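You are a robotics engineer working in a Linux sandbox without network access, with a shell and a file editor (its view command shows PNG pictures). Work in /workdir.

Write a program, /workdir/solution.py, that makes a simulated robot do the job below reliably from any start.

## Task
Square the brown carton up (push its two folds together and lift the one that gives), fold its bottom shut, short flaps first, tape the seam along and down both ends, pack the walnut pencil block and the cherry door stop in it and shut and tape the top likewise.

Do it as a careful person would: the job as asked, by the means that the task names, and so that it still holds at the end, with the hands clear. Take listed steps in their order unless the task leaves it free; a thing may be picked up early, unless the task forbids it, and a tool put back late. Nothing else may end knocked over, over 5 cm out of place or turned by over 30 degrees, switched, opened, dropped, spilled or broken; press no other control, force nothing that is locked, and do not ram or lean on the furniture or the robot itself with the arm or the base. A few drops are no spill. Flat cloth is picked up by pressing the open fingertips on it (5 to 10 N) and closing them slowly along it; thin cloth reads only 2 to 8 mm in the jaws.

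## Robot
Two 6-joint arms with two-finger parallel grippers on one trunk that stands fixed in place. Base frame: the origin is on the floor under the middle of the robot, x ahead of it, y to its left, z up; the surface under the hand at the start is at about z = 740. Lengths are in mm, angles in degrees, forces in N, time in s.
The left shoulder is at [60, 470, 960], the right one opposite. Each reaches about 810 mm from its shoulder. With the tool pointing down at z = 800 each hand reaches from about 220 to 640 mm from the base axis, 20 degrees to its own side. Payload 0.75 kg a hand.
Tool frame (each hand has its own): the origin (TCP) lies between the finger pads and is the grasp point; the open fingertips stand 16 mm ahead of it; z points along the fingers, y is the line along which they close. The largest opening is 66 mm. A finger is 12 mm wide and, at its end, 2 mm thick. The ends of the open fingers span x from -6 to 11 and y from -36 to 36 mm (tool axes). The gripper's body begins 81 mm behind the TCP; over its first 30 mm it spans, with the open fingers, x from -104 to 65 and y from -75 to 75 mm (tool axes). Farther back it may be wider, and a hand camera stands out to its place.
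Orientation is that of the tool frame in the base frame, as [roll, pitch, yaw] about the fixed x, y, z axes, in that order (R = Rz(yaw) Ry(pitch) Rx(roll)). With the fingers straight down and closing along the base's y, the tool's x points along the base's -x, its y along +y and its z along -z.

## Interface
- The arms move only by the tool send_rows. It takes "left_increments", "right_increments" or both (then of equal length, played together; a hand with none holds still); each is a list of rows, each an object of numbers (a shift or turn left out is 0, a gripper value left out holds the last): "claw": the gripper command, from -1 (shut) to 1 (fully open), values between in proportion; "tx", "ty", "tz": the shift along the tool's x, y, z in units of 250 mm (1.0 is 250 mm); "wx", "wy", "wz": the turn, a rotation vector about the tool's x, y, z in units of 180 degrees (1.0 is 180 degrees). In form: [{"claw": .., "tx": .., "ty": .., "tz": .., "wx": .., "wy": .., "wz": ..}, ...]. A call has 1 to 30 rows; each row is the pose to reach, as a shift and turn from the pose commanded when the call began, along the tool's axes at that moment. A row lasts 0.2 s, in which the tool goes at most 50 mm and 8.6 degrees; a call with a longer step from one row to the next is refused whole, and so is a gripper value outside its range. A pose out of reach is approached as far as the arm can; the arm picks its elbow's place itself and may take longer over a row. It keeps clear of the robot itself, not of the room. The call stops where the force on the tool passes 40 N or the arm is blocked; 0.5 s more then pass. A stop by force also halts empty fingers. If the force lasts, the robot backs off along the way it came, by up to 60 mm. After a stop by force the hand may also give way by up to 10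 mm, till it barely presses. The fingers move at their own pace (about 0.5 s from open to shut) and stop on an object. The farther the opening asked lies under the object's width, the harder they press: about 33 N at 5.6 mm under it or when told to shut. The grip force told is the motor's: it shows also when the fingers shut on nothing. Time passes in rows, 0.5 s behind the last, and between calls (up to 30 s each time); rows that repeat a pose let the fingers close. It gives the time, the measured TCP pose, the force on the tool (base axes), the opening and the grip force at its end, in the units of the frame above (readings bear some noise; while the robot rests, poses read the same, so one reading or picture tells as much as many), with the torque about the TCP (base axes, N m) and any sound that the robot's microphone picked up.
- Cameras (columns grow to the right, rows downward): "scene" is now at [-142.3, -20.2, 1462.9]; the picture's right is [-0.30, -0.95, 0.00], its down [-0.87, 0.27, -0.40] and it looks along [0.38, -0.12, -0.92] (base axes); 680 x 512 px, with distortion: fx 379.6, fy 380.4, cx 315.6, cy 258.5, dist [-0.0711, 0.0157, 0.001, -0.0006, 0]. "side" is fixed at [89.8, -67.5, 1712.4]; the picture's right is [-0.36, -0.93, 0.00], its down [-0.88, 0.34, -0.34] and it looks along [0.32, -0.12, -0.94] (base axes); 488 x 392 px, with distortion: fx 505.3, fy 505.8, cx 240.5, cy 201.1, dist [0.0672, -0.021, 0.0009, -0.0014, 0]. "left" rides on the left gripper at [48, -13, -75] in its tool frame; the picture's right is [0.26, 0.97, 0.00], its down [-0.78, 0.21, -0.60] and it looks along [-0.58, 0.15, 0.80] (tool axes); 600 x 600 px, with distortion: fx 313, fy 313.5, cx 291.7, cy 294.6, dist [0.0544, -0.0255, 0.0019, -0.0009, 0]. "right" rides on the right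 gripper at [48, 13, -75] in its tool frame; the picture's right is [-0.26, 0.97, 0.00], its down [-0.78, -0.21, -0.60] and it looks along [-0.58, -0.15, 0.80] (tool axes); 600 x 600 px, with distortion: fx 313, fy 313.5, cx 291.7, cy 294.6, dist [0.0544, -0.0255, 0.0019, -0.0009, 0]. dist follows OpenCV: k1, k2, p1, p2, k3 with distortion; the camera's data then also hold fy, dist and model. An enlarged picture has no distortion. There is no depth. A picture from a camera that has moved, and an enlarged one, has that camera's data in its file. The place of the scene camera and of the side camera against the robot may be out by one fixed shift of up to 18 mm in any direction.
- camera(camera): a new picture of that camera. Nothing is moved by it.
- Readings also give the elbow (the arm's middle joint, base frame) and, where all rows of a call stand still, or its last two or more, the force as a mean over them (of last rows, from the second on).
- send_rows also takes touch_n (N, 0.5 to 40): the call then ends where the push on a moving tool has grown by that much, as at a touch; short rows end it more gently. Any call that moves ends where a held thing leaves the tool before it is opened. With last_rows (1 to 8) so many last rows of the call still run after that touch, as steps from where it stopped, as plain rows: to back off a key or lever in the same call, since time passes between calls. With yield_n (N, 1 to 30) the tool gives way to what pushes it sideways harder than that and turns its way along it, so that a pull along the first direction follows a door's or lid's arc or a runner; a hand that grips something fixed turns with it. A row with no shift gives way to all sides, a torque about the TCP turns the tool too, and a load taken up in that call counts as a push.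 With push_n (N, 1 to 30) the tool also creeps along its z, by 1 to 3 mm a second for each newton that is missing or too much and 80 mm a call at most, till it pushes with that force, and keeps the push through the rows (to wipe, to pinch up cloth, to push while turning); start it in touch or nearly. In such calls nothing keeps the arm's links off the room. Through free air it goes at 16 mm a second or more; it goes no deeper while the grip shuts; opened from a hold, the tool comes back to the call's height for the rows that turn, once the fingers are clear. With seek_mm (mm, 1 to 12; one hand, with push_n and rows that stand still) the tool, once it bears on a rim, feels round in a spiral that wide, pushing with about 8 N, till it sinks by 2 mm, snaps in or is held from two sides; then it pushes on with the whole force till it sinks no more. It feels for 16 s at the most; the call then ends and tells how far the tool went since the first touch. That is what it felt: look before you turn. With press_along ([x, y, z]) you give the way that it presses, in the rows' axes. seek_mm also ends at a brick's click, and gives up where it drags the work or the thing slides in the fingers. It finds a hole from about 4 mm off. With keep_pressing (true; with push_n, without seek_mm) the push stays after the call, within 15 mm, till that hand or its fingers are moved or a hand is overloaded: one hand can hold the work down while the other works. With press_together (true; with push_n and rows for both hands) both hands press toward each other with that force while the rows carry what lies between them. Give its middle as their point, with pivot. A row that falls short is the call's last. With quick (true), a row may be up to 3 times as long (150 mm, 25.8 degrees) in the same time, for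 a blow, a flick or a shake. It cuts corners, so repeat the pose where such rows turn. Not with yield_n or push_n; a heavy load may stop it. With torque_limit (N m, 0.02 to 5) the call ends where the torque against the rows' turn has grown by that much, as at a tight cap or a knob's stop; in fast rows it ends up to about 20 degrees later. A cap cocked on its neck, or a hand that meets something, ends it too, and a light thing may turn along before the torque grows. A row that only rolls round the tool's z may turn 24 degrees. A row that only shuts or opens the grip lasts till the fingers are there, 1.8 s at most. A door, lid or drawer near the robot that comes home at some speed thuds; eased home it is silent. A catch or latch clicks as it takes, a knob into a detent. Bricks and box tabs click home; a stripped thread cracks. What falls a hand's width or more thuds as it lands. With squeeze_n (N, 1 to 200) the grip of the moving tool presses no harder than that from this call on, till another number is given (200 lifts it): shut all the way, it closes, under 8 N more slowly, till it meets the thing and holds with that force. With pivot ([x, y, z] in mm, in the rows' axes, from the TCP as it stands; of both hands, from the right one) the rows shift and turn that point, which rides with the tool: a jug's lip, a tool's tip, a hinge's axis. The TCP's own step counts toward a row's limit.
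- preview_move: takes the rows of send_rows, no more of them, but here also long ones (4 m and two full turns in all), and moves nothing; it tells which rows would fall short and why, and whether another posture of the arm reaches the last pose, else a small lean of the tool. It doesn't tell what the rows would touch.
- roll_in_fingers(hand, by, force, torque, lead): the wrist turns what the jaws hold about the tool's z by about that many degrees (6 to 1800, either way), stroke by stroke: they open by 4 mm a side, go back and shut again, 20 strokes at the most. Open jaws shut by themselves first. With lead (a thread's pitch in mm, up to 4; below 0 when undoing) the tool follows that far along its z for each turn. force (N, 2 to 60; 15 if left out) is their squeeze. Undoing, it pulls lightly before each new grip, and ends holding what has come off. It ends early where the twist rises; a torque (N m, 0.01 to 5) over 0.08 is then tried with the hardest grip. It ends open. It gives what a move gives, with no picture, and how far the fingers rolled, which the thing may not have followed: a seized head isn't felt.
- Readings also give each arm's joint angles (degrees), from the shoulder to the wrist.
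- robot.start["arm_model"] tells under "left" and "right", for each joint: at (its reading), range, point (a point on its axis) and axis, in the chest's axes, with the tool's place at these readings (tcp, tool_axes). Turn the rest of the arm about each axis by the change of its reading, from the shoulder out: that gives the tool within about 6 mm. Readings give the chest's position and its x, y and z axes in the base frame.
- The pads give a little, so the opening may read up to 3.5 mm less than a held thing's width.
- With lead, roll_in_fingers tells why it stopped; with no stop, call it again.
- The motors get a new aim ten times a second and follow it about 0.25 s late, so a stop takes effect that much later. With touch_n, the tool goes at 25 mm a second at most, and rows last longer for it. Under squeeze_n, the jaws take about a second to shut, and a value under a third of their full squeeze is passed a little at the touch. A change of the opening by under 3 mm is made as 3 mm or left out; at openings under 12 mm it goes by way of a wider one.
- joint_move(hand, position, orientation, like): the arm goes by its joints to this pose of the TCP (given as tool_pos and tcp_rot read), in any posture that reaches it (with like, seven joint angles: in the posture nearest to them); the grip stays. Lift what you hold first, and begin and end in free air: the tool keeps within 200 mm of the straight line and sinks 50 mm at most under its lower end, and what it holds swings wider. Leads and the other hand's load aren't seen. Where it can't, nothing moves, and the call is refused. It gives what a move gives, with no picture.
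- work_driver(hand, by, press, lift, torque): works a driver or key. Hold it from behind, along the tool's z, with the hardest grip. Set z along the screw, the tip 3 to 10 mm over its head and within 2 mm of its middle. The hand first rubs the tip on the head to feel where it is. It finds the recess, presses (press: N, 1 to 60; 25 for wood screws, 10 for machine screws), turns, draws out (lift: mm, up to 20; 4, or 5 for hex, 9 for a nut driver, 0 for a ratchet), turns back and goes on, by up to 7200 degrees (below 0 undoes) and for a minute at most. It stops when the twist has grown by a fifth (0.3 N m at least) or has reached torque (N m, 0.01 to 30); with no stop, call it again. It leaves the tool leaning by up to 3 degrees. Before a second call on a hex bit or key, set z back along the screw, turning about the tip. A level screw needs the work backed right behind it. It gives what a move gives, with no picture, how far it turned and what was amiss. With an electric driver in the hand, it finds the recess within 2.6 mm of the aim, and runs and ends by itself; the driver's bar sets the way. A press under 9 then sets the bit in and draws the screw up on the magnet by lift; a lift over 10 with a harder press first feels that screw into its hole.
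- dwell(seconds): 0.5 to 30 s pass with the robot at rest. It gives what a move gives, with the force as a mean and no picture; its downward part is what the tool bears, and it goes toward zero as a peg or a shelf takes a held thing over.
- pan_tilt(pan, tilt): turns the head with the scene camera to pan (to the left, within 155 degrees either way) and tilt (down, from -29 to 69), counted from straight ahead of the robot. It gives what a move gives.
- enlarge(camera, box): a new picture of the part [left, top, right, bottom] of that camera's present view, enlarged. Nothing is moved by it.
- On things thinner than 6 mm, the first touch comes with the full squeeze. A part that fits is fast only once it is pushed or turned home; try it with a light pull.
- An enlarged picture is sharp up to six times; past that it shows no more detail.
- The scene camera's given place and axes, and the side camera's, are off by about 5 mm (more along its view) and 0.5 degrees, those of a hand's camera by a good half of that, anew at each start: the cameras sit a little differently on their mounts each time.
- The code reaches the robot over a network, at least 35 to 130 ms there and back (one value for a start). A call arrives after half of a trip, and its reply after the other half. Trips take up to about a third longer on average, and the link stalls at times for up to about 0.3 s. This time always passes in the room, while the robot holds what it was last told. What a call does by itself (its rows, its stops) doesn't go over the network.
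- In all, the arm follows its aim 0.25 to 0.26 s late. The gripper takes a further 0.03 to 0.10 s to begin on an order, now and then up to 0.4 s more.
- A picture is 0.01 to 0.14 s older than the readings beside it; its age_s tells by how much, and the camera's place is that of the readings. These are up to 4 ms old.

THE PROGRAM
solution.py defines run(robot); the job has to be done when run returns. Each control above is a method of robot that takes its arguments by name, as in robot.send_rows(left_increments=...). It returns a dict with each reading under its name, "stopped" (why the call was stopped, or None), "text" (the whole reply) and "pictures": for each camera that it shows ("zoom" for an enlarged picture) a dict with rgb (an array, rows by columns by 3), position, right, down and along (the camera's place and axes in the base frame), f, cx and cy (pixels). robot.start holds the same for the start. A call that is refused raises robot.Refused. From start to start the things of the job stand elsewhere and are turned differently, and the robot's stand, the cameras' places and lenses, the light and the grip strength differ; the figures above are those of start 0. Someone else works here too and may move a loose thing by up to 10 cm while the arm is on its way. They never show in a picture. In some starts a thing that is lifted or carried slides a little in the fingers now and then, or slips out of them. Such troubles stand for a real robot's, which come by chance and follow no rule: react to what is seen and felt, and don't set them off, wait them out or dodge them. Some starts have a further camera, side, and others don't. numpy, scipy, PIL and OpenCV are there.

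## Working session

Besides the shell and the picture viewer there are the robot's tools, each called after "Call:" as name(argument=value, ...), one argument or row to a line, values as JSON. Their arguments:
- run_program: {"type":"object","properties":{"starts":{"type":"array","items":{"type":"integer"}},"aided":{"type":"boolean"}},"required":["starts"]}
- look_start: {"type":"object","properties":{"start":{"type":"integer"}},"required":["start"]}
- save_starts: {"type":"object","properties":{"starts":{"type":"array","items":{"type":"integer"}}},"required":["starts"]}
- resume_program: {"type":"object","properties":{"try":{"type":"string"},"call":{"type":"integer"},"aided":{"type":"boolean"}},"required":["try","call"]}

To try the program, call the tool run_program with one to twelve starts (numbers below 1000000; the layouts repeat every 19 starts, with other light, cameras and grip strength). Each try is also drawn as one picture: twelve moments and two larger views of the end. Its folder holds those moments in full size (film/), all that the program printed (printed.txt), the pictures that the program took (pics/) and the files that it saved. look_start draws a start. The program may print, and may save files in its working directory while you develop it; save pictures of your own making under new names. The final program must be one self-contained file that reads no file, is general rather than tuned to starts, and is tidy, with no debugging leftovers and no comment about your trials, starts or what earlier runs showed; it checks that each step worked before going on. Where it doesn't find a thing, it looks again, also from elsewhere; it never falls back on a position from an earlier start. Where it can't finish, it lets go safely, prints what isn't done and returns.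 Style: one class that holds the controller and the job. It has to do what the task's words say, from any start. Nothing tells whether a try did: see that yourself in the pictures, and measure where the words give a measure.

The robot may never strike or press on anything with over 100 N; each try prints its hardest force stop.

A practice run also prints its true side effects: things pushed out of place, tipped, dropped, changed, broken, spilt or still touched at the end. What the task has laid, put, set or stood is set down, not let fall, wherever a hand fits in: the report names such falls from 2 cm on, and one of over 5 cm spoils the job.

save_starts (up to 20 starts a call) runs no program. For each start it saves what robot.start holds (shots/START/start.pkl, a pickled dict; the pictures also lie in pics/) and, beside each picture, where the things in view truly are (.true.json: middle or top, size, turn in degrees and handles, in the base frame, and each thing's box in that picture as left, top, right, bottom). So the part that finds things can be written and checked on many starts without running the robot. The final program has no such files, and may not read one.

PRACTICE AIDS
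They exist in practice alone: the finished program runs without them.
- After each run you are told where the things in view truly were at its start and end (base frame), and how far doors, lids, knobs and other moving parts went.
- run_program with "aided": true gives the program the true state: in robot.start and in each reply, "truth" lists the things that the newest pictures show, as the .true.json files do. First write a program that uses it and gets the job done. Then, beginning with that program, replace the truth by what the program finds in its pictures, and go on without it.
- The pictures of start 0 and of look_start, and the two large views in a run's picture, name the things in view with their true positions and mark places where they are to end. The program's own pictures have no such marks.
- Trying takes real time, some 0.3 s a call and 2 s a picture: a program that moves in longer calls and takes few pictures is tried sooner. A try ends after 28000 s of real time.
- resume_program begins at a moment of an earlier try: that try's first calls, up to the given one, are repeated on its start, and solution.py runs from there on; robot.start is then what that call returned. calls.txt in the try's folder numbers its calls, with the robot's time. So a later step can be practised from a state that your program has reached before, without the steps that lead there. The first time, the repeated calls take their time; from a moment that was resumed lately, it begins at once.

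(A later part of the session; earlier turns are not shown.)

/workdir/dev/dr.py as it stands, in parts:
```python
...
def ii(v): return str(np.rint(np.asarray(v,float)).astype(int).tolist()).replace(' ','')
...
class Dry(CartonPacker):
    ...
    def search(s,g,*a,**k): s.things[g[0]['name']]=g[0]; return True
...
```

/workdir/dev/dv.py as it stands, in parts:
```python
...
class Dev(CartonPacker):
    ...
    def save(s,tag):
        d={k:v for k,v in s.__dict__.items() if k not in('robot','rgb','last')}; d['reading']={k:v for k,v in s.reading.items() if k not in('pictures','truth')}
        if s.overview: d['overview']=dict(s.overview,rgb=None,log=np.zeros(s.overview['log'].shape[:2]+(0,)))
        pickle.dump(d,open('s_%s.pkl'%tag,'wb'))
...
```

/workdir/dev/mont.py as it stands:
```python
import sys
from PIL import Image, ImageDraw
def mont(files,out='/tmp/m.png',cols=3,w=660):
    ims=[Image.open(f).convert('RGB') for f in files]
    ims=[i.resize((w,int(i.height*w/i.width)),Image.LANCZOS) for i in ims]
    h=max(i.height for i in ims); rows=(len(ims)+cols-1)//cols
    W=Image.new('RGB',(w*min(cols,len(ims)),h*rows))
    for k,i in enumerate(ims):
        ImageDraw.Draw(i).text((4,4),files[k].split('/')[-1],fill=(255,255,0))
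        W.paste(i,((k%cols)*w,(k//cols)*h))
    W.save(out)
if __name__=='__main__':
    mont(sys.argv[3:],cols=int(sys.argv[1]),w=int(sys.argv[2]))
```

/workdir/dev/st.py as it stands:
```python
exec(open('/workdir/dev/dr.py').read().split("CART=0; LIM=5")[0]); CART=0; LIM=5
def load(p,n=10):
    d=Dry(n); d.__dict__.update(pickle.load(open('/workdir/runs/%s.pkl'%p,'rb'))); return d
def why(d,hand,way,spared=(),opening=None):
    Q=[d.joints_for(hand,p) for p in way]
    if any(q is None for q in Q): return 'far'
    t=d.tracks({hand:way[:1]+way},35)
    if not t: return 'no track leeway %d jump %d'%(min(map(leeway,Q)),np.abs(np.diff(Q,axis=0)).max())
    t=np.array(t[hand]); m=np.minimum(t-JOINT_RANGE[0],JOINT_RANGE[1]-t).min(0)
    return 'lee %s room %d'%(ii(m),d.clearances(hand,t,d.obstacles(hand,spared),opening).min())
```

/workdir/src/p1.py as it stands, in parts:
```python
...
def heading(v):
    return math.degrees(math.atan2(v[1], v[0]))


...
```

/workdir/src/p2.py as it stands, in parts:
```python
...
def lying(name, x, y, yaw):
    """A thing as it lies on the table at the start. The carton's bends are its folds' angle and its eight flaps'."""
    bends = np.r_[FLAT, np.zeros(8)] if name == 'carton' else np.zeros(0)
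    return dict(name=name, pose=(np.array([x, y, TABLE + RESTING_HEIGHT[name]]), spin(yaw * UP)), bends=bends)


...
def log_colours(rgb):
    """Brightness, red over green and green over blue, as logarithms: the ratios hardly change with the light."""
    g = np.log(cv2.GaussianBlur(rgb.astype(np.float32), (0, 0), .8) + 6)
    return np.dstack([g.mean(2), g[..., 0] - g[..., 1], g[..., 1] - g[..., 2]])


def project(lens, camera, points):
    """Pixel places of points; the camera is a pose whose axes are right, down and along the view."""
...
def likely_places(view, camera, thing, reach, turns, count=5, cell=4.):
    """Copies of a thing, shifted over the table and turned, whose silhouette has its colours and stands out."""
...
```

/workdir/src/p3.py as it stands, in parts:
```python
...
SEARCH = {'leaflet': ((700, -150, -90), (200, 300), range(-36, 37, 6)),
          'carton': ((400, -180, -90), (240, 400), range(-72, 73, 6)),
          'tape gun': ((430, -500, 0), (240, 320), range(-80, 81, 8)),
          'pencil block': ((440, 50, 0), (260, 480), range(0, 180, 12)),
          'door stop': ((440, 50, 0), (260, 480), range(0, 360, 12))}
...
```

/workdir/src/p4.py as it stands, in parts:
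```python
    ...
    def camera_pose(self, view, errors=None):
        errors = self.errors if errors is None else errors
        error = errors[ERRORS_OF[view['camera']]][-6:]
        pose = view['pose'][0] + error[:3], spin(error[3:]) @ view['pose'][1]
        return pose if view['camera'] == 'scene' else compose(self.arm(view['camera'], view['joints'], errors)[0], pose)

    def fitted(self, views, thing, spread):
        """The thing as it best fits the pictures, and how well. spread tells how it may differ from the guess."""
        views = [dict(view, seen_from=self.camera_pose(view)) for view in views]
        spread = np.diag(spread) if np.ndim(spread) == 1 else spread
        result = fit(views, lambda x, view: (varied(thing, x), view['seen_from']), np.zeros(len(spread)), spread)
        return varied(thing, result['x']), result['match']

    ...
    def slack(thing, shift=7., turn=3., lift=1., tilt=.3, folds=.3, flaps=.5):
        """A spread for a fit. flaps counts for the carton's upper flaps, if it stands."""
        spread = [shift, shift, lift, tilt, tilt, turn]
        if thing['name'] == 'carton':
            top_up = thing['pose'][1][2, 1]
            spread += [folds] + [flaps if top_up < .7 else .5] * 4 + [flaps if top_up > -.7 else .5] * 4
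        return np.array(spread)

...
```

```bash
cd /workdir; cat > dev/lg.sh <<'E'
#!/bin/bash
# lg.sh RUN from to : compact log between call numbers
python3 - "$@" <<'P'
import sys,re
r,a,b=sys.argv[1],int(sys.argv[2]),int(sys.argv[3]); n=0
for l in open('/workdir/runs/%s/printed.txt'%r):
    if l.startswith('....'): break
    m=re.match(r'\s*(?:!! |STOP )?(\d+) ',l) or re.search(r'call (\d+)',l)
    if m: n=int(m[1])
    if a<=n<=b and l.strip(): print(re.sub(r' +',' ',l.rstrip()).replace('see carton','C').replace('bends ','').replace(' at ',' ')[:170])
P
E
chmod +x dev/lg.sh; dev/lg.sh 080_start100 0 376; ls -la --time-style=full-iso runs/080_start10[0-3]/printed.txt runs/080_start10[0-3]/s_0_0.pkl | cut -c30-
```

```text
== 0_0 survey call 0 t 0 cpu 0
 6 search leaflet 0.94 [679,-82,875] yaw -93
 7 see leaflet 0.72 [683,-85,871] yaw -93
 8 search carton 0.87 [372,-83,750] yaw -66 [2,0,0,0,0,0,0,0,0] true [2,?,?,?,?,0,?,0,?] err [-5,15,3]
 9 C 0.78 [373,-85,747] yaw -66 [2,0,0,0,0,0,0,0,0] true [2,?,?,?,?,0,?,0,?] err [-4,13,1]
 10 search tape gun 0.73 [434,-494,767] yaw 6 err [-2,13,-2] 0 tilt 0/0
 11 see tape gun 0.70 [431,-494,768] yaw 6 err [-5,13,-1] 0 tilt 0/0
 12 search pencil block 0.85 [468,233,759] yaw 85 err [-1,12,0] 0 tilt 0/0
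 13 see pencil block 0.95 [467,233,759] yaw 85 err [-2,12,0] 0 tilt 0/0
 14 search door stop 0.87 [337,245,757] yaw 15 err [-2,14,0] 0 tilt 0/0
 15 see door stop 0.80 [336,245,757] yaw 15 err [-3,14,0] 0 tilt 0/0
== 1_0 calibrate call 15 t 16 cpu 4
 16 C 0.79 [373,-85,748] yaw -66 [3,0,0,0,0,0,0,0,0] true [2,?,?,?,?,0,?,0,?] err [-4,13,1]
 28 C 0.79 [373,-85,748] yaw -66 [3,0,0,0,0,0,0,0,0] true [2,0,0,0,?,0,0,0,?] err [-5,12,2] [-4,13,2]
 43 C 0.79 [373,-85,748] yaw -66 [3,0,0,0,0,0,0,0,0] true [2,?,0,?,?,0,0,0,?] err [-5,12,2] [-4,13,2]
 cal [-0.3 -0.3 -0.3 1. 0.3 1. 1.7 1.2 -2.4 -2.9 0.3 1.3 0.2 0.1 -0. ] [ 0.5 0.3 -0.5 -1.9 -0.6 -3.6 -2.9 1.6 -0.6 3.8 -0.3 -1.7 -0.1 -0.2 -0. ] [ 2.9 -7.3 -5.9 -0.3 -0.3
 [379,-97,748] yaw -65 [3,0,0,0,0,0,0,0,0] true [2,?,0,?,?,0,0,0,?] err [2,1,2] [1,1,2]
== 2_0 bring_near call 43 t 99 cpu 7
 44 see leaflet 0.65 [685,-93,872] yaw -93
 45 C 0.82 [379,-96,747] yaw -66 [3,0,0,0,0,0,0,0,0] true [2,?,?,?,?,0,?,0,?] err [1,2,1]
 46 see tape gun 0.68 [438,-505,768] yaw 6 err [2,2,-1] 0 tilt 0/0
 47 see pencil block 0.91 [471,221,759] yaw 85 err [2,0,0] 0 tilt 0/0
 48 see door stop 0.79 [339,232,757] yaw 15 err [0,1,0] 0 tilt 0/0
 49 C 0.82 [379,-96,747] yaw -66 [3,0,0,0,0,0,0,0,0] true [2,?,?,?,?,0,?,0,?] err [1,2,1]
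 59 C 0.82 [379,-96,747] yaw -66 [3,0,0,0,0,0,0,0,0] true [2,0,0,0,?,0,0,0,?] err [1,1,2] [1,2,1]
 69 C 0.82 [396,-174,747] yaw -89 [3,0,0,0,0,0,0,0,0] true [2,0,0,0,0,0,0,0,?] err [2,1,1] [2,1,1]
== 3_0 calibrate call 69 t 147 cpu 9
 70 C 0.81 [396,-174,747] yaw -89 [3,0,1,0,0,0,0,0,0] true [?,?,0,?,0,?,?,?,?] err [2,1,0]
 92 C 0.82 [396,-174,747] yaw -89 [2,0,1,0,0,0,0,0,0] true [?,?,0,?,0,?,?,?,?] err [2,1,0]
 120 C 0.82 [396,-174,747] yaw -89 [2,0,1,0,0,0,0,0,0] true [?,?,0,?,0,?,0,?,?] err [2,1,0] [2,1,1]
 cal [-0.3 -0.1 -0.4 1.1 0.3 1. 1.3 1.1 -2.1 -3.3 0.3 1.9 0.2 0.1 -0. ] [ 0.5 0.2 -0.4 -1.8 -0.7 -3.7 -2.6 1.8 -1.9 4. -0.4 -1.6 -0.2 -0.3 -0. ] [ 3.2 -7. -6.4 -0.4 -0.3 
 [396,-176,747] yaw -89 [3,0,1,0,0,0,0,0,0] true [?,?,0,?,0,?,0,?,?] err [3,-1,0] [2,0,1]
== 4_0 pop_open call 120 t 289 cpu 14
 121 C 0.82 [396,-175,746] yaw -89 [2,0,1,0,0,0,0,0,0] true [?,?,0,?,0,?,?,?,?] err [3,0,0] [2,1,1]
 127 C 0.82 [396,-175,747] yaw -89 [2,0,1,0,0,0,0,0,0] true [2,0,0,0,0,0,0,0,?] err [2,0,0] [2,1,1]
 140 C 0.82 [399,-175,762] yaw -89 [14,0,0,0,0,0,0,0,0] true [14,0,0,0,0,0,0,0,?] err [3,0,-2] [3,1,0]
== 4_1 square call 147 t 338 cpu 15
 148 C 0.85 [396,-170,774] yaw -88 [24,0,0,0,0,0,0,0,0] true [24,0,0,0,0,0,0,0,?] err [2,0,0] [2,1,-1]
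 152 C 0.85 [396,-170,774] yaw -88 [24,-1,0,0,0,0,-1,0,0] true [24,0,0,0,0,0,0,0,?] err [2,0,0] [3,1,-1]
STOP 158 stopped in row 7 (right hand): the held thing left the tool; the commanded pose is now the measured one
 169 C 0.77 [395,-99,818] yaw -89 [87,0,0,0,0,0,0,0,0] true [88,0,0,0,0,1,0,0,0] err [3,1,-1] [2,1,-1]
 171 C 0.78 [395,-99,818] yaw -89 [87,0,1,0,0,0,0,0,0] true [88,0,0,0,0,1,0,0,0] err [2,2,-1] [2,1,-1]
 180 C 0.82 [396,-96,818] yaw -90 [91,0,1,0,0,0,0,0,0] true [91,0,0,0,0,1,0,0,0] err [2,1,-1] [2,1,-1]
== 5_0 stand_up call 181 t 408 cpu 16
 182 C 0.80 [396,-96,818] yaw -90 [91,0,1,0,0,0,0,0,0] true [91,0,0,0,0,1,0,0,0] err [3,1,-1] [2,1,-1]
 189 C 0.80 [396,-96,818] yaw -89 [91,0,1,1,0,0,1,0,1] true [91,0,0,0,0,1,0,0,0] err [2,1,-1] [2,1,-1]
 198 C 0.76 [398,-140,867] yaw -89 [89,0,1,0,0,1,0,0,0] true [89,0,-1,0,0,1,0,0,0] err [1,1,0] [0,1,1]
== 6_0 crease_short_flaps call 198 t 448 cpu 17
 199 C 0.82 [399,-140,867] yaw -89 [88,-3,1,0,2,1,0,0,0] true [89,?,?,0,0,?,?,0,0] err [1,0,1] [0,1,1]
 205 C 0.83 [398,-140,867] yaw -89 [88,-3,1,1,2,1,0,0,0] true [89,0,-1,0,0,1,0,0,0] err [0,1,1] [0,1,1]
 213 C 0.80 [398,-136,866] yaw -88 [87,-4,0,23,1,2,0,0,0] true [87,0,-1,24,0,1,1,0,0] err [0,1,1] [-1,1,0]
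 218 C 0.82 [398,-136,866] yaw -88 [87,-4,0,23,1,2,0,0,0] true [87,0,-1,24,0,1,1,0,0] err [0,1,1] [-1,1,0]
== 6_1 fold_short_flaps call 225 t 500 cpu 22
 226 C 0.79 [398,-135,866] yaw -88 [86,-2,0,23,24,2,0,0,0] true [86,0,-1,24,25,2,1,0,0] err [0,1,0] [0,2,0]
 233 C 0.80 [398,-135,866] yaw -88 [86,-2,0,21,24,2,0,0,0] true [86,0,-1,24,25,2,1,0,0] err [0,1,0] [0,1,0]
 240 C 0.78 [400,-134,866] yaw -88 [87,-3,-1,80,81,3,0,0,0] true [87,-1,-2,80,80,2,0,0,0] err [0,1,1] [0,1,0]
 247 C 0.80 [399,-134,867] yaw -88 [87,-3,-1,80,81,3,0,0,0] true [87,-1,-2,80,80,2,0,0,0] err [0,1,1] [0,1,0]
 254 C 0.78 [399,-134,866] yaw -88 [87,-2,-1,81,83,3,0,0,0] true [87,-1,-1,83,83,2,0,0,0] err [0,1,1] [-1,1,0]
== 7_0 fold_near_flap call 254 t 567 cpu 32
 255 C 0.79 [399,-134,866] yaw -88 [87,-2,-1,81,83,3,0,0,0] true [87,-1,-1,83,83,2,0,0,0] err [0,1,1] [-1,1,0]
 259 C 0.76 [399,-134,866] yaw -88 [87,-3,-1,81,84,3,0,0,0] true [87,-1,-1,83,83,2,0,0,0] err [0,1,1] [-1,1,0]
== 7_1 fold_far_flap call 266 t 604 cpu 36
 267 C 0.78 [399,-135,866] yaw -90 [87,63,-2,87,87,3,0,0,0] true [88,62,-1,89,87,2,0,0,0] err [-1,1,-1] [0,1,-1]
== 7_2 shut_long_flaps call 276 t 632 cpu 38
 277 C 0.70 [394,-134,866] yaw -92 [89,52,36,84,87,2,0,0,0] true [89,61,37,88,87,1,0,0,0] err [-1,0,-1] [0,1,-1]
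 286 C 0.74 [397,-133,866] yaw -92 [88,42,87,80,86,2,0,0,0] true [89,39,90,90,90,1,4,0,0] err [-2,1,0] [-1,1,0]
== 7_3 take_gun call 292 t 666 cpu 41
 293 see tape gun 0.67 [438,-506,768] yaw 6
 298 see tape gun 0.66 [439,-506,768] yaw 6 err [3,1,-1] 0 tilt 0/0
 302 held 0.55 [409,-513,960] yaw 7 err [6,1,2] 2 tilt 70/73 in tool [-40,18,88] [0,-111,1] pivot 69
 304 held 0.57 [411,-511,956] yaw 10 err [2,1,-1] 3 tilt 71/71 in tool [-9,19,100] [0,-90,1] pivot 90
== 7_4 tape_half call 304 t 687 cpu 42
 305 C 0.67 [398,-133,866] yaw -92 [88,90,88,79,83,2,0,1,0] true [89,90,90,90,90,0,5,0,0] err [-1,1,1] [-1,1,0]
 312 held 0.72 [398,-126,1115] yaw 86 err [3,2,-3] 0 tilt 90/90 in tool [-8,18,102] [0,-89,2] pivot 91
 318 heard: rip
 319 heard: rip, rip, rip
 326 heard: rip
 329 heard: snap
 334 C 0.70 [395,-133,866] yaw -92 [88,63,72,79,83,2,0,1,0] true [89,?,?,90,90,?,?,0,0] err [-1,1,0] [0,1,0]
!! 336 7_4 the tape does not hold the seam tape_half:1634 check_tape:1597 [89,?,?,90,90,?,?,0,0]
 340 held 0.56 [382,-499,912] yaw 86 err [1,2,-2] 1 tilt 89/89 in tool [-9,8,104] [5,-88,-3] pivot 91
== 7_0 fold_near_flap call 350 t 775 cpu 46
 351 C 0.70 [395,-133,866] yaw -91 [88,63,72,79,83,2,0,1,0] true [89,90,90,90,90,1,2,0,0] err [-1,1,0] [0,2,0]
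== 7_1 fold_far_flap call 351 t 775 cpu 47
 352 C 0.70 [395,-133,866] yaw -91 [88,63,72,80,83,2,0,1,0] true [89,?,?,90,90,?,?,0,0] err [-1,1,0] [0,2,0]
== 7_2 shut_long_flaps call 352 t 775 cpu 48
 353 C 0.70 [394,-133,866] yaw -91 [88,63,72,79,84,2,0,1,0] true [89,?,?,90,90,?,?,0,0] err [-1,1,0] [0,2,0]
 354 C 0.70 [395,-133,866] yaw -91 [88,63,72,79,83,2,0,1,0] true [89,?,?,90,90,?,?,0,0] err [-1,1,0] [0,2,0]
== 7_3 take_gun call 362 t 794 cpu 50
 363 see tape gun 0.67 [444,-502,768] yaw 11 err [2,0,-1] 0 tilt 0/0
 367 see tape gun 0.59 [445,-502,768] yaw 10 err [3,0,-1] 0 tilt 0/0
 371 held 0.56 [414,-511,960] yaw 11 err [7,1,2] 2 tilt 71/74 in tool [-39,18,88] [0,-110,1] pivot 70
 373 held 0.56 [414,-509,959] yaw 12 err [0,0,1] 1 tilt 71/72 in tool [-8,18,97] [0,-89,1] pivot 90
== 7_4 tape_half call 373 t 810 cpu 51
 374 C 0.71 [394,-133,866] yaw -91 [88,63,72,80,83,2,0,1,0] true [89,90,90,90,90,1,2,0,0] err [-1,1,1] [0,2,0]
!! 375 7_4 the long flaps are not shut tape_half:1603 [89,90,90,90,90,1,2,0,0]
5 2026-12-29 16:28:56.124291462 +0000 runs/080_start100/printed.txt
5 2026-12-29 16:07:51.601438470 +0000 runs/080_start100/s_0_0.pkl
6 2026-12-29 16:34:07.605236866 +0000 runs/080_start101/printed.txt
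3 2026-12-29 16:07:51.807446534 +0000 runs/080_start101/s_0_0.pkl
8 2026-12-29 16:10:11.589301356 +0000 runs/080_start102/printed.txt
0 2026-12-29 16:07:52.016293926 +0000 runs/080_start102/s_0_0.pkl
4 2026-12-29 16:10:08.930203731 +0000 runs/080_start103/printed.txt
0 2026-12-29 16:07:51.279878898 +0000 runs/080_start103/s_0_0.pkl
```

```bash
cd /workdir/runs; ../dev/lg.sh 080_start101 330 560 | grep -v 'heard\|held\|tape gun'; python3 ../dev/mont.py 3 520 080_start100/v0286s.jpg 080_start100/v0305s.jpg 080_start100/v0334s.jpg 080_start101/v0423s.jpg 080_start101/v0579s.jpg 080_start101/fail0557.jpg
```

```text
 332 C 0.69 [388,-143,867] yaw -92 [88,63,87,79,84,1,1,2,-1] true [88,?,?,90,90,?,?,1,0] err [-1,0,1] [-1,1,1]
== 8_0 return_gun call 333 t 720 cpu 52
== 9_0 face_untaped_end call 346 t 747 cpu 53
 347 C 0.70 [388,-143,867] yaw -92 [88,63,87,79,84,1,1,2,-1] true [88,?,?,90,90,?,?,1,0] err [-1,0,1] [-1,1,1]
 348 C 0.70 [388,-143,867] yaw -92 [88,63,87,79,84,1,1,2,-1] true [88,?,?,90,90,?,?,1,0] err [-1,0,1] [-1,1,1]
 355 C 0.70 [388,-143,867] yaw -92 [88,63,87,79,84,1,1,2,-1] true [88,90,90,90,90,1,2,1,0] err [-1,0,1] [-1,1,1]
 362 C 0.62 [374,-178,866] yaw -31 [88,63,87,79,84,1,1,2,-1] true [88,90,90,90,90,1,1,1,0] err [-1,1,1] [-2,1,0]
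 371 C 0.67 [374,-177,867] yaw -31 [88,63,87,79,84,1,1,2,-1] true [88,90,90,90,90,1,1,1,0] err [-2,2,1] [-3,1,1]
 378 C 0.66 [395,-147,866] yaw 53 [88,63,87,79,84,1,1,2,-1] true [88,90,90,90,90,1,1,1,0] err [0,0,0] [-1,0,0]
 386 C 0.64 [394,-147,866] yaw 53 [88,63,87,79,84,1,1,2,-1] true [88,90,90,90,90,1,1,1,0] err [-1,1,0] [-2,1,0]
 393 C 0.61 [390,-148,866] yaw 96 [88,63,87,80,84,1,1,2,-1] true [88,90,90,90,90,1,1,1,0] err [-1,1,0] [-1,1,0]
== 9_1 shut_long_flaps call 395 t 859 cpu 56
 396 C 0.67 [390,-148,866] yaw 96 [89,72,91,80,80,1,1,2,0] true [88,90,90,90,90,1,1,1,0] err [-1,1,1] [-1,1,0]
 402 C 0.72 [391,-147,867] yaw 96 [88,45,51,84,114,1,1,2,0] true [88,90,90,90,90,3,-1,1,0] err [-3,2,1] [-3,1,1]
== 9_2 take_gun call 409 t 889 cpu 59
== 9_3 tape_half call 422 t 909 cpu 60
 423 C 0.73 [391,-148,867] yaw 96 [88,93,51,82,114,1,0,2,0] true [88,90,90,90,90,3,-1,1,0] err [-3,2,1] [-2,0,1]
!! 424 9_3 the long flaps are not shut tape_half:1603 [88,90,90,90,90,3,-1,1,0]
== 9_0 face_untaped_end call 438 t 941 cpu 62
 439 C 0.73 [391,-148,867] yaw 96 [88,93,51,82,114,1,0,2,0] true [88,?,?,90,90,?,?,1,0] err [-2,1,1] [-1,0,1]
 440 C 0.73 [391,-148,867] yaw 96 [88,93,51,82,114,1,0,2,0] true [88,?,?,90,90,?,?,1,0] err [-2,1,1] [-1,0,1]
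== 9_1 shut_long_flaps call 440 t 941 cpu 62
 441 C 0.69 [391,-148,867] yaw 96 [89,72,93,82,114,1,0,2,0] true [88,?,?,90,90,?,?,1,0] err [-2,1,1] [-1,0,1]
 449 C 0.73 [393,-147,867] yaw 96 [88,90,51,82,114,1,-1,2,0] true [88,90,90,90,90,4,-2,1,0] err [-3,1,1] [-4,1,1]
== 9_2 take_gun call 456 t 972 cpu 64
== 9_3 tape_half call 469 t 993 cpu 65
 470 C 0.74 [393,-147,867] yaw 96 [88,90,91,83,114,1,-1,2,0] true [88,90,90,90,90,3,-1,1,0] err [-1,1,1] [-1,1,1]
 498 C 0.76 [392,-148,867] yaw 96 [89,90,60,83,114,1,0,2,0] true [88,90,90,90,90,2,0,1,0] err [0,0,1] [-1,0,1]
== 10_0 return_gun call 499 t 1048 cpu 68
== 11_0 roll_over call 512 t 1073 cpu 68
 513 C 0.77 [392,-148,867] yaw 96 [89,89,60,83,114,1,0,2,0] true [88,?,?,90,90,?,?,1,0] err [0,0,1] [-1,0,1]
 522 C 0.77 [392,-148,867] yaw 96 [89,89,60,83,114,1,0,2,0] true [88,90,90,90,90,2,0,1,0] err [-1,0,1] [-1,0,1]
 526 C 0.79 [391,-150,886] yaw 96 [89,89,60,83,114,1,0,2,0] true [88,90,90,90,90,1,0,1,0] err [-2,1,1] [-1,0,0]
 534 C 0.83 [395,-154,818] yaw 97 [89,89,60,83,114,1,0,2,0] true [88,?,?,90,?,?,0,1,0] err [0,1,0] [0,1,-1]
== 11_1 stand_up call 534 t 1126 cpu 70
 535 C 0.84 [395,-154,819] yaw 97 [89,89,60,83,114,1,-1,2,0] true [88,?,?,90,?,?,0,1,0] err [0,1,0] [0,1,-1]
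 540 C 0.87 [394,-154,819] yaw 97 [89,89,60,83,114,1,-1,2,0] true [88,90,90,90,90,1,0,1,0] err [-1,1,0] [-1,1,0]
 549 C 0.43 FAIL [389,-150,830] yaw 88 [89,89,60,83,114,1,-1,2,-1] true [88,90,90,90,90,1,-1,1,0] err [-4,2,38] [-3,2,38]
 550 search carton 0.68 [392,-150,871] yaw 88 [91,89,60,82,114,1,-1,2,0] true [88,?,?,?,?,?,?,1,0] err [0,3,80] [0,2,79]
 551 C 0.64 [394,-150,866] yaw 88 [91,89,60,82,114,1,-1,2,0] true [88,?,?,?,?,?,?,1,0] err [2,2,75] [1,1,74]
== 12_0 pack call 551 t 1165 cpu 74
 552 C 0.64 [394,-150,866] yaw 88 [91,89,60,82,114,1,-1,2,0] true [88,?,?,?,?,?,?,1,0] err [2,2,75] [1,1,74]
 553 see pencil block 0.56 [245,433,759] yaw 90 err [-311,429,0] 67 tilt 0/0
 556 see pencil block 0.53 FAIL [245,433,759] yaw 89 err [-311,429,0] 66 tilt 0/0
!! 557 12_0 the pencil block is no longer where it was pack:1776 hand_over:1685 pick:1531 [88,?,?,?,?,?,?,1,?]
== 12_0 pack call 560 t 1185 cpu 75
```

View /tmp/m.png

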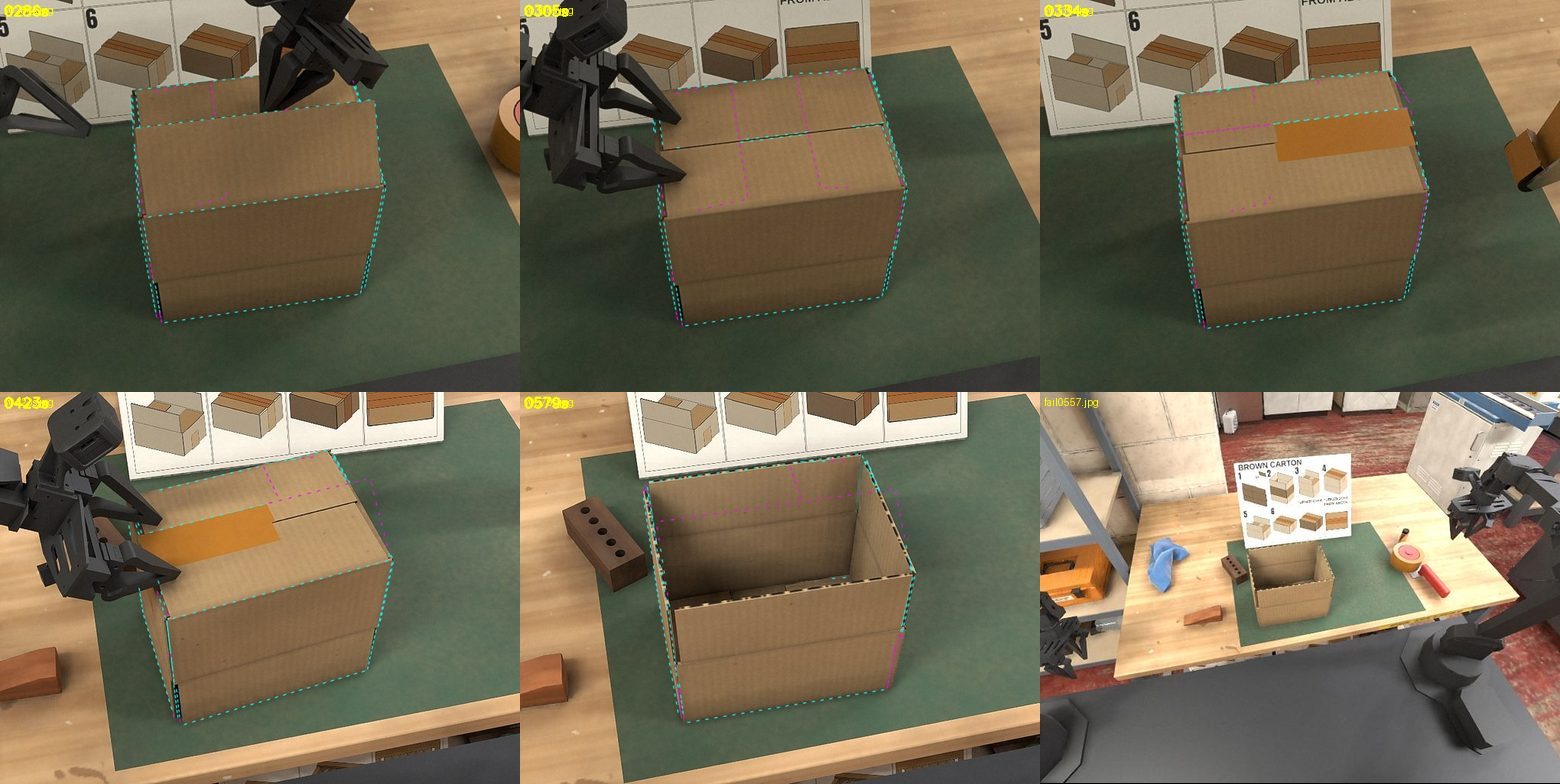

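```bash
cd /workdir/runs; ../dev/lg.sh 080_start101 0 16; ls ../shots | tr '\n' ' '; ls ../dev | tr '\n' ' '; ls | tr '\n' ' ' | cut -c1-1500; ls 080_start102 080_start102/pics | tr '\n' ' ' | cut -c1-900; python3 ../dev/mont.py 3 520 080_start101/v0013s.jpg 080_start102/fail0019.jpg 080_start103/fail0020.jpg
```

```text
== 0_0 survey call 0 t 0 cpu 0
 5 search leaflet 0.94 [736,-257,875] yaw -92
 6 see leaflet 0.86 [743,-257,870] yaw -91
 7 search carton 0.86 [394,-347,750] yaw -82 [2,0,0,0,0,0,0,0,0] true [2,0,0,0,?,?,0,?,?] err [1,3,4] [0,3,3]
 8 C 0.74 [395,-351,746] yaw -82 [2,0,0,0,0,0,0,0,0] true [2,0,0,0,?,?,0,?,?] err [3,-1,0] [1,-1,0]
 9 search tape gun 0.65 [441,-623,768] yaw 5 err [5,-2,-1] 0 tilt 0/0
 10 see tape gun 0.61 [439,-624,768] yaw 5 err [3,-3,-1] 0 tilt 0/0
 11 search pencil block 0.62 [245,508,759] yaw 90 err [-309,518,0] 59 tilt 0/0
 12 see pencil block 0.52 FAIL [244,505,759] yaw 90 err [-310,515,0] 59 tilt 0/0
 15 see pencil block 0.53 FAIL [244,507,759] yaw 90 err [-310,517,0] 59 tilt 0/0
 16 search pencil block 0.70 [245,438,759] yaw 89 err [-309,448,0] 58 tilt 0/0
0 1 10 11 12 13 14 15 16 17 18 2 3 4 5 6 7 8 9 a1.py a2.py a3.py a4.py a5.py a6.py a7.py b.sh b1.py b2.py b3.py b4.py b5.py b6.py b7.py c1.py c2.py core.py dr.py dry.py ds.py dv.py e1.py e10.py e11.py e12.py e13.py e14.py e15.py e16.py e17.py e18.py e19.py e2.py e20.py e21.py e22.py e23.py e24.py e25.py e26.py e27.py e28.py e29.py e3.py e30.py e31.py e32.py e33.py e34.py e35.py e36.py e37.py e38.py e39.py e4.py e40.py e41.py e42.py e43.py e5.py e6.py e7.py e8.py e9.py f1.py f2.py fitk.py g1.py g2.py h1.py h2.py h3.py lay.pkl lay.py lg.sh m.sh mk.sh mont.py nt.py r1.py r2.py r3.py rect.py st.py t1.py toolview.py vis.py vt.py x1.py 002_start4 003_start14 004_start14 005_start14 006_start15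 007_start15 008_start15 009_start14 010_start14 011_start14 012_start15 013_start15 014_start15 015_start15 016_start15 017_start15 018_start15 019_start15 020_start15 021_start15 022_start15 023_start15 024_start15 025_start15 026_start15 027_start15 028_start15 029_start15 030_start15 031_start15 032_start15 033_start15 034_start15 035_start15 036_start15 037_start15 038_start15 039_start15 040_start15 041_start15 042_start15 043_start15 044_start15 045_start15 046_start15 047_start15 048_start15 049_start15 050_start15 051_start6 052_start6 053_start15 054_start15 055_start15 056_start15 057_start15 058_start15 059_start15 059_start3 060_start10 061_start10 062_start10 063_start10 064_start10 065_start10 066_start10 067_start10 068_start10 069_start10 070_start10 071_start10 072_start10 073_start10 074_start10 075_start10 076_start10 077_start10 078_start10 079_start10 080_start100 080_start101 080_start102 080_start103 
080_start102: calls.txt fail0019.jpg fail0037.jpg fail0055.jpg fail0073.jpg film film.png pics printed.txt q0010.pkl q0013.pkl q0016.pkl q0028.pkl q0031.pkl q0034.pkl q0046.pkl q0049.pkl q0052.pkl q0064.pkl q0067.pkl q0070.pkl s_0_0.pkl s_0_0b.pkl s_0_0c.pkl s_0_0d.pkl s_fail19.pkl s_fail37.pkl s_fail55.pkl s_fail73.pkl solution.py v0007s.jpg v0009s.jpg v0010s.jpg v0013s.jpg v0016s.jpg v0026s.jpg v0027s.jpg v0028s.jpg v0031s.jpg v0034s.jpg v0044s.jpg v0045s.jpg v0046s.jpg v0049s.jpg v0052s.jpg v0062s.jpg v0063s.jpg v0064s.jpg v0067s.jpg v0070s.jpg  080_start102/pics: 000_left.json 000_left.png 000_right.json 000_right.png 000_scene.json 000_scene.png 000_side.json 000_side.png 007_scene.json 007_scene.png 008_scene.json 008_scene.png 009_zoom.json 009_zoom.png 010_scene.json 010_scene.png 011_zoom.json 011_zoom.png 012_scene.json 012_scene.png 015_scene.json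 015_scene.png 019_scene.json Traceback (most recent call last):
  File "/workdir/runs/../dev/mont.py", line 13, in <module>
    mont(sys.argv[3:],cols=int(sys.argv[1]),w=int(sys.argv[2]))
    ~~~~^^^^^^^^^^^^^^^^^^^^^^^^^^^^^^^^^^^^^^^^^^^^^^^^^^^^^^^
  File "/workdir/runs/../dev/mont.py", line 4, in mont
    ims=[Image.open(f).convert('RGB') for f in files]
         ~~~~~~~~~~^^^
    fp = builtins.open(filename, "rb")
FileNotFoundError: [Errno 2] No such file or directory: '080_start101/v0013s.jpg'
```

View /tmp/m.png

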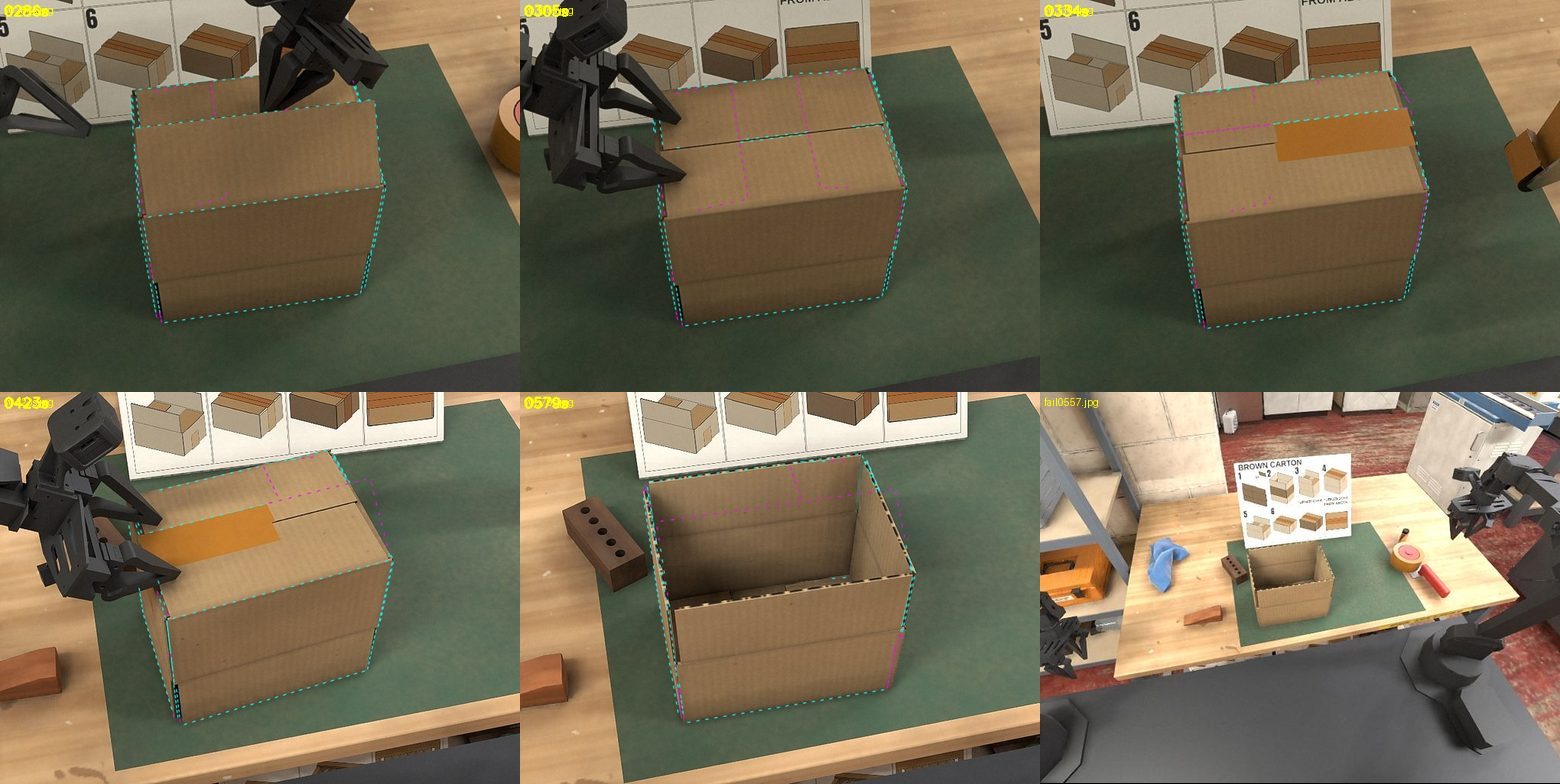

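```bash
cd /workdir/runs; python3 ../dev/mont.py 3 520 080_start101/v0012s.jpg 080_start102/fail0019.jpg 080_start103/fail0020.jpg; ls ../shots/3 ../shots/3/pics; python3 -c "
import json;d=json.load(open('/workdir/shots/3/pics/000_scene.true.json'));print(str(d)[:500])"; ls 080_start101/pics | head -20 | tr '\n' ' '; cat 080_start101/pics/007_scene.json | tr -d ' \n' | cut -c1-500
```

```text
../shots/3:
pics
start.pkl

../shots/3/pics:
000_left.json
000_left.png
000_left.true.json
000_right.json
000_right.png
000_right.true.json
000_scene.json
000_scene.png
000_scene.true.json
000_side.json
000_side.png
000_side.true.json
{'time_s': 0.0, 'things': [{'name': 'brown carton', 'centre': [434.0, -149.0, 742.0], 'size': [210.0, 101.0, 4.0], 'yaw': -112.0, 'tilt': 0, 'foot_top_z': [740.0, 743.0]}, {'name': 'walnut pencil block', 'centre': [444.0, 143.0, 759.0], 'size': [110.0, 44.0, 38.0], 'yaw': -122.0, 'tilt': 0, 'foot_top_z': [740.0, 778.0], 'box': [141, 215, 196, 247]}, {'name': 'brown carton inside', 'top': [393.0, -133.0, 818.0], 'size': [198.0, 138.0], 'yaw': -112.0}, {'name': 'cherry door stop', 'centre': [318.0
000_left.json 000_left.png 000_right.json 000_right.png 000_scene.json 000_scene.png 000_side.json 000_side.png 006_scene.json 006_scene.png 007_scene.json 007_scene.png 008_zoom.json 008_zoom.png 009_scene.json 009_scene.png 010_zoom.json 010_zoom.png 011_scene.json 011_scene.png {"position":[-120.4,-18.4,1482.5],"right":[-0.2076,-0.9782,0.0],"down":[-0.7702,0.1635,-0.6165],"along":[0.6031,-0.128,-0.7873],"f":365.2,"cx":315.6,"cy":258.5,"fy":366.0,"dist":[-0.0711,0.0157,0.001,-0.0006,0],"model":"radial","age_s":0.037}
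```

View /tmp/m.png

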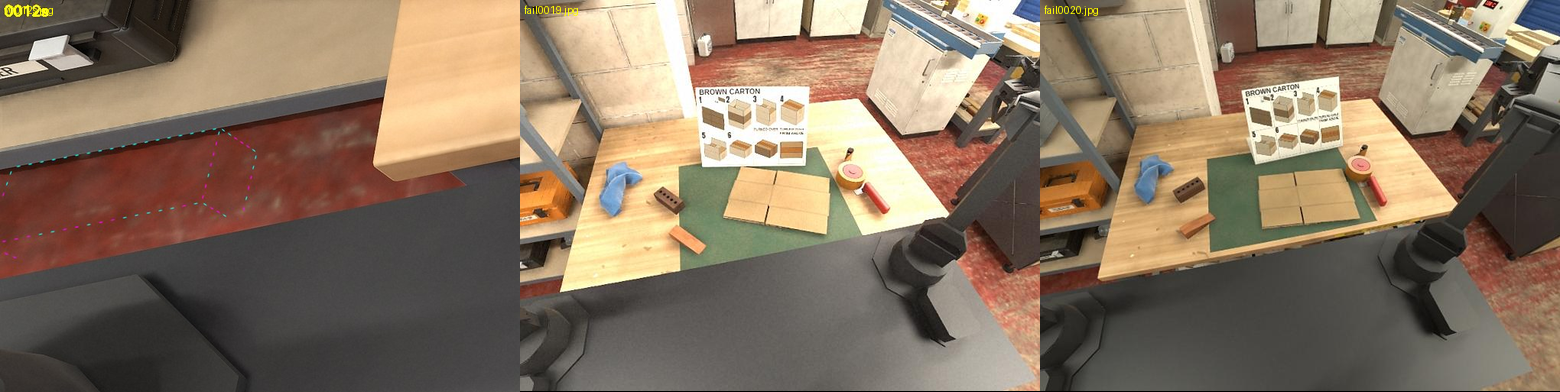

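Call:
save_starts(
  starts=[200,201,202,203,204,205,206,207,208,209,210,211,212,213,214,215,216,217,218,219],
)

```text
shots/200: start.pkl, pics/000_scene.true.json, pics/000_right.true.json, pics/000_left.true.json, pics/000_side.true.json
shots/201: start.pkl, pics/000_scene.true.json, pics/000_right.true.json, pics/000_left.true.json, pics/000_side.true.json
shots/202: start.pkl, pics/000_scene.true.json, pics/000_right.true.json, pics/000_left.true.json, pics/000_side.true.json
shots/203: start.pkl, pics/000_scene.true.json, pics/000_right.true.json, pics/000_left.true.json, pics/000_side.true.json
shots/204: start.pkl, pics/000_scene.true.json, pics/000_right.true.json, pics/000_left.true.json, pics/000_side.true.json
shots/205: start.pkl, pics/000_scene.true.json, pics/000_right.true.json, pics/000_left.true.json, pics/000_side.true.json
shots/206: start.pkl, pics/000_scene.true.json, pics/000_right.true.json, pics/000_left.true.json, pics/000_side.true.json
shots/207: start.pkl, pics/000_scene.true.json, pics/000_right.true.json, pics/000_left.true.json, pics/000_side.true.json
shots/208: start.pkl, pics/000_scene.true.json, pics/000_right.true.json, pics/000_left.true.json, pics/000_side.true.json
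shots/209: start.pkl, pics/000_scene.true.json, pics/000_right.true.json, pics/000_left.true.json, pics/000_side.true.json
shots/210: start.pkl, pics/000_scene.true.json, pics/000_right.true.json, pics/000_left.true.json, pics/000_side.true.json
shots/211: start.pkl, pics/000_scene.true.json, pics/000_right.true.json, pics/000_left.true.json, pics/000_side.true.json
shots/212: start.pkl, pics/000_scene.true.json, pics/000_right.true.json, pics/000_left.true.json, pics/000_side.true.json
shots/213: start.pkl, pics/000_scene.true.json, pics/000_right.true.json, pics/000_left.true.json, pics/000_side.true.json
shots/214: start.pkl, pics/000_scene.true.json, pics/000_right.true.json, pics/000_left.true.json, pics/000_side.true.json
shots/215: start.pkl, pics/000_scene.true.json, pics/000_right.true.json, pics/000_left.true.json, pics/000_side.true.json
shots/216: start.pkl, pics/000_scene.true.json, pics/000_right.true.json, pics/000_left.true.json, pics/000_side.true.json
shots/217: start.pkl, pics/000_scene.true.json, pics/000_right.true.json, pics/000_left.true.json, pics/000_side.true.json
shots/218: start.pkl, pics/000_scene.true.json, pics/000_right.true.json, pics/000_left.true.json, pics/000_side.true.json
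shots/219: start.pkl, pics/000_scene.true.json, pics/000_right.true.json, pics/000_left.true.json, pics/000_side.true.json
```

Call:
save_starts(
  starts=[220,221,222,223,224,225,226,227,228,229,230,231,232,233,234,235,236,237,238,239],
)

```text
shots/220: start.pkl, pics/000_scene.true.json, pics/000_right.true.json, pics/000_left.true.json, pics/000_side.true.json
shots/221: start.pkl, pics/000_scene.true.json, pics/000_right.true.json, pics/000_left.true.json, pics/000_side.true.json
shots/222: start.pkl, pics/000_scene.true.json, pics/000_right.true.json, pics/000_left.true.json, pics/000_side.true.json
shots/223: start.pkl, pics/000_scene.true.json, pics/000_right.true.json, pics/000_left.true.json, pics/000_side.true.json
shots/224: start.pkl, pics/000_scene.true.json, pics/000_right.true.json, pics/000_left.true.json, pics/000_side.true.json
shots/225: start.pkl, pics/000_scene.true.json, pics/000_right.true.json, pics/000_left.true.json, pics/000_side.true.json
shots/226: start.pkl, pics/000_scene.true.json, pics/000_right.true.json, pics/000_left.true.json, pics/000_side.true.json
shots/227: start.pkl, pics/000_scene.true.json, pics/000_right.true.json, pics/000_left.true.json, pics/000_side.true.json
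shots/228: start.pkl, pics/000_scene.true.json, pics/000_right.true.json, pics/000_left.true.json, pics/000_side.true.json
shots/229: start.pkl, pics/000_scene.true.json, pics/000_right.true.json, pics/000_left.true.json, pics/000_side.true.json
shots/230: start.pkl, pics/000_scene.true.json, pics/000_right.true.json, pics/000_left.true.json, pics/000_side.true.json
shots/231: start.pkl, pics/000_scene.true.json, pics/000_right.true.json, pics/000_left.true.json, pics/000_side.true.json
shots/232: start.pkl, pics/000_scene.true.json, pics/000_right.true.json, pics/000_left.true.json, pics/000_side.true.json
shots/233: start.pkl, pics/000_scene.true.json, pics/000_right.true.json, pics/000_left.true.json, pics/000_side.true.json
shots/234: start.pkl, pics/000_scene.true.json, pics/000_right.true.json, pics/000_left.true.json, pics/000_side.true.json
shots/235: start.pkl, pics/000_scene.true.json, pics/000_right.true.json, pics/000_left.true.json, pics/000_side.true.json
shots/236: start.pkl, pics/000_scene.true.json, pics/000_right.true.json, pics/000_left.true.json, pics/000_side.true.json
shots/237: start.pkl, pics/000_scene.true.json, pics/000_right.true.json, pics/000_left.true.json, pics/000_side.true.json
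shots/238: start.pkl, pics/000_scene.true.json, pics/000_right.true.json, pics/000_left.true.json, pics/000_side.true.json
shots/239: start.pkl, pics/000_scene.true.json, pics/000_right.true.json, pics/000_left.true.json, pics/000_side.true.json
```

```bash
cd /workdir; cat > /tmp/t.py <<'E'
exec(open('/workdir/dev/st.py').read())
from PIL import Image
ims=[]
for r,f,tr in (('080_start102','0010',(425,-499,9)),('080_start103','0011',(465,-511,-3))):
    q=pickle.load(open('runs/%s/q%s.pkl'%(r,f),'rb')); v=q['views'][0]; v['log']=log_colours(v['rgb'])
    d=Dry(10); d.things=dict(q['things']); name='tape gun'; place,reach,turns=SEARCH[name]
    for g in likely_places(v,d.camera_pose(v),q['guesses'][0],reach,turns)+[lying(name,*tr)]:
        th,m=d.fitted([v],g,d.slack(g,9.,5.,2.)); print(r,ii(g['pose'][0]),round(heading(g['pose'][1][:,0])),'->',ii(th['pose'][0]),round(heading(th['pose'][1][:,0])),'%.2f'%m)
    c=project(v['lens'],d.camera_pose(v),th['pose'][0][None])[0].astype(int); sl=np.s_[c[1]-60:c[1]+60,c[0]-60:c[0]+60]
    ims.append(np.hstack([v['rgb'][sl]]+[np.dstack([f(v['log'])[sl]*255]*3) for f in (red,amber,black)]).astype('uint8'))
Image.fromarray(np.vstack(ims)).resize((1440,720)).save('/tmp/m.png')
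E
python3 /tmp/t.py
```

```text
080_start102 [670,-796,768] -8 -> [673,-787,767] -7 0.23
080_start102 [262,-820,768] -40 -> [263,-814,767] -42 0.36
080_start102 [294,-808,768] -72 -> [299,-809,768] -71 0.16
080_start102 [226,-816,768] -32 -> [218,-819,767] -33 0.09
080_start102 [190,-796,768] -40 -> [190,-796,768] -40 0.01
080_start102 [425,-499,768] 9 -> [428,-507,768] 8 0.42
080_start103 [454,-456,768] 16 -> [468,-457,768] 13 0.24
080_start103 [394,-468,768] 32 -> [398,-468,768] 34 0.21
080_start103 [378,-500,768] 48 -> [384,-508,768] 47 0.20
080_start103 [478,-448,768] -72 -> [490,-452,768] -73 0.27
080_start103 [330,-816,768] -72 -> [328,-820,768] -70 0.15
080_start103 [465,-511,768] -3 -> [473,-492,767] -3 0.74
```

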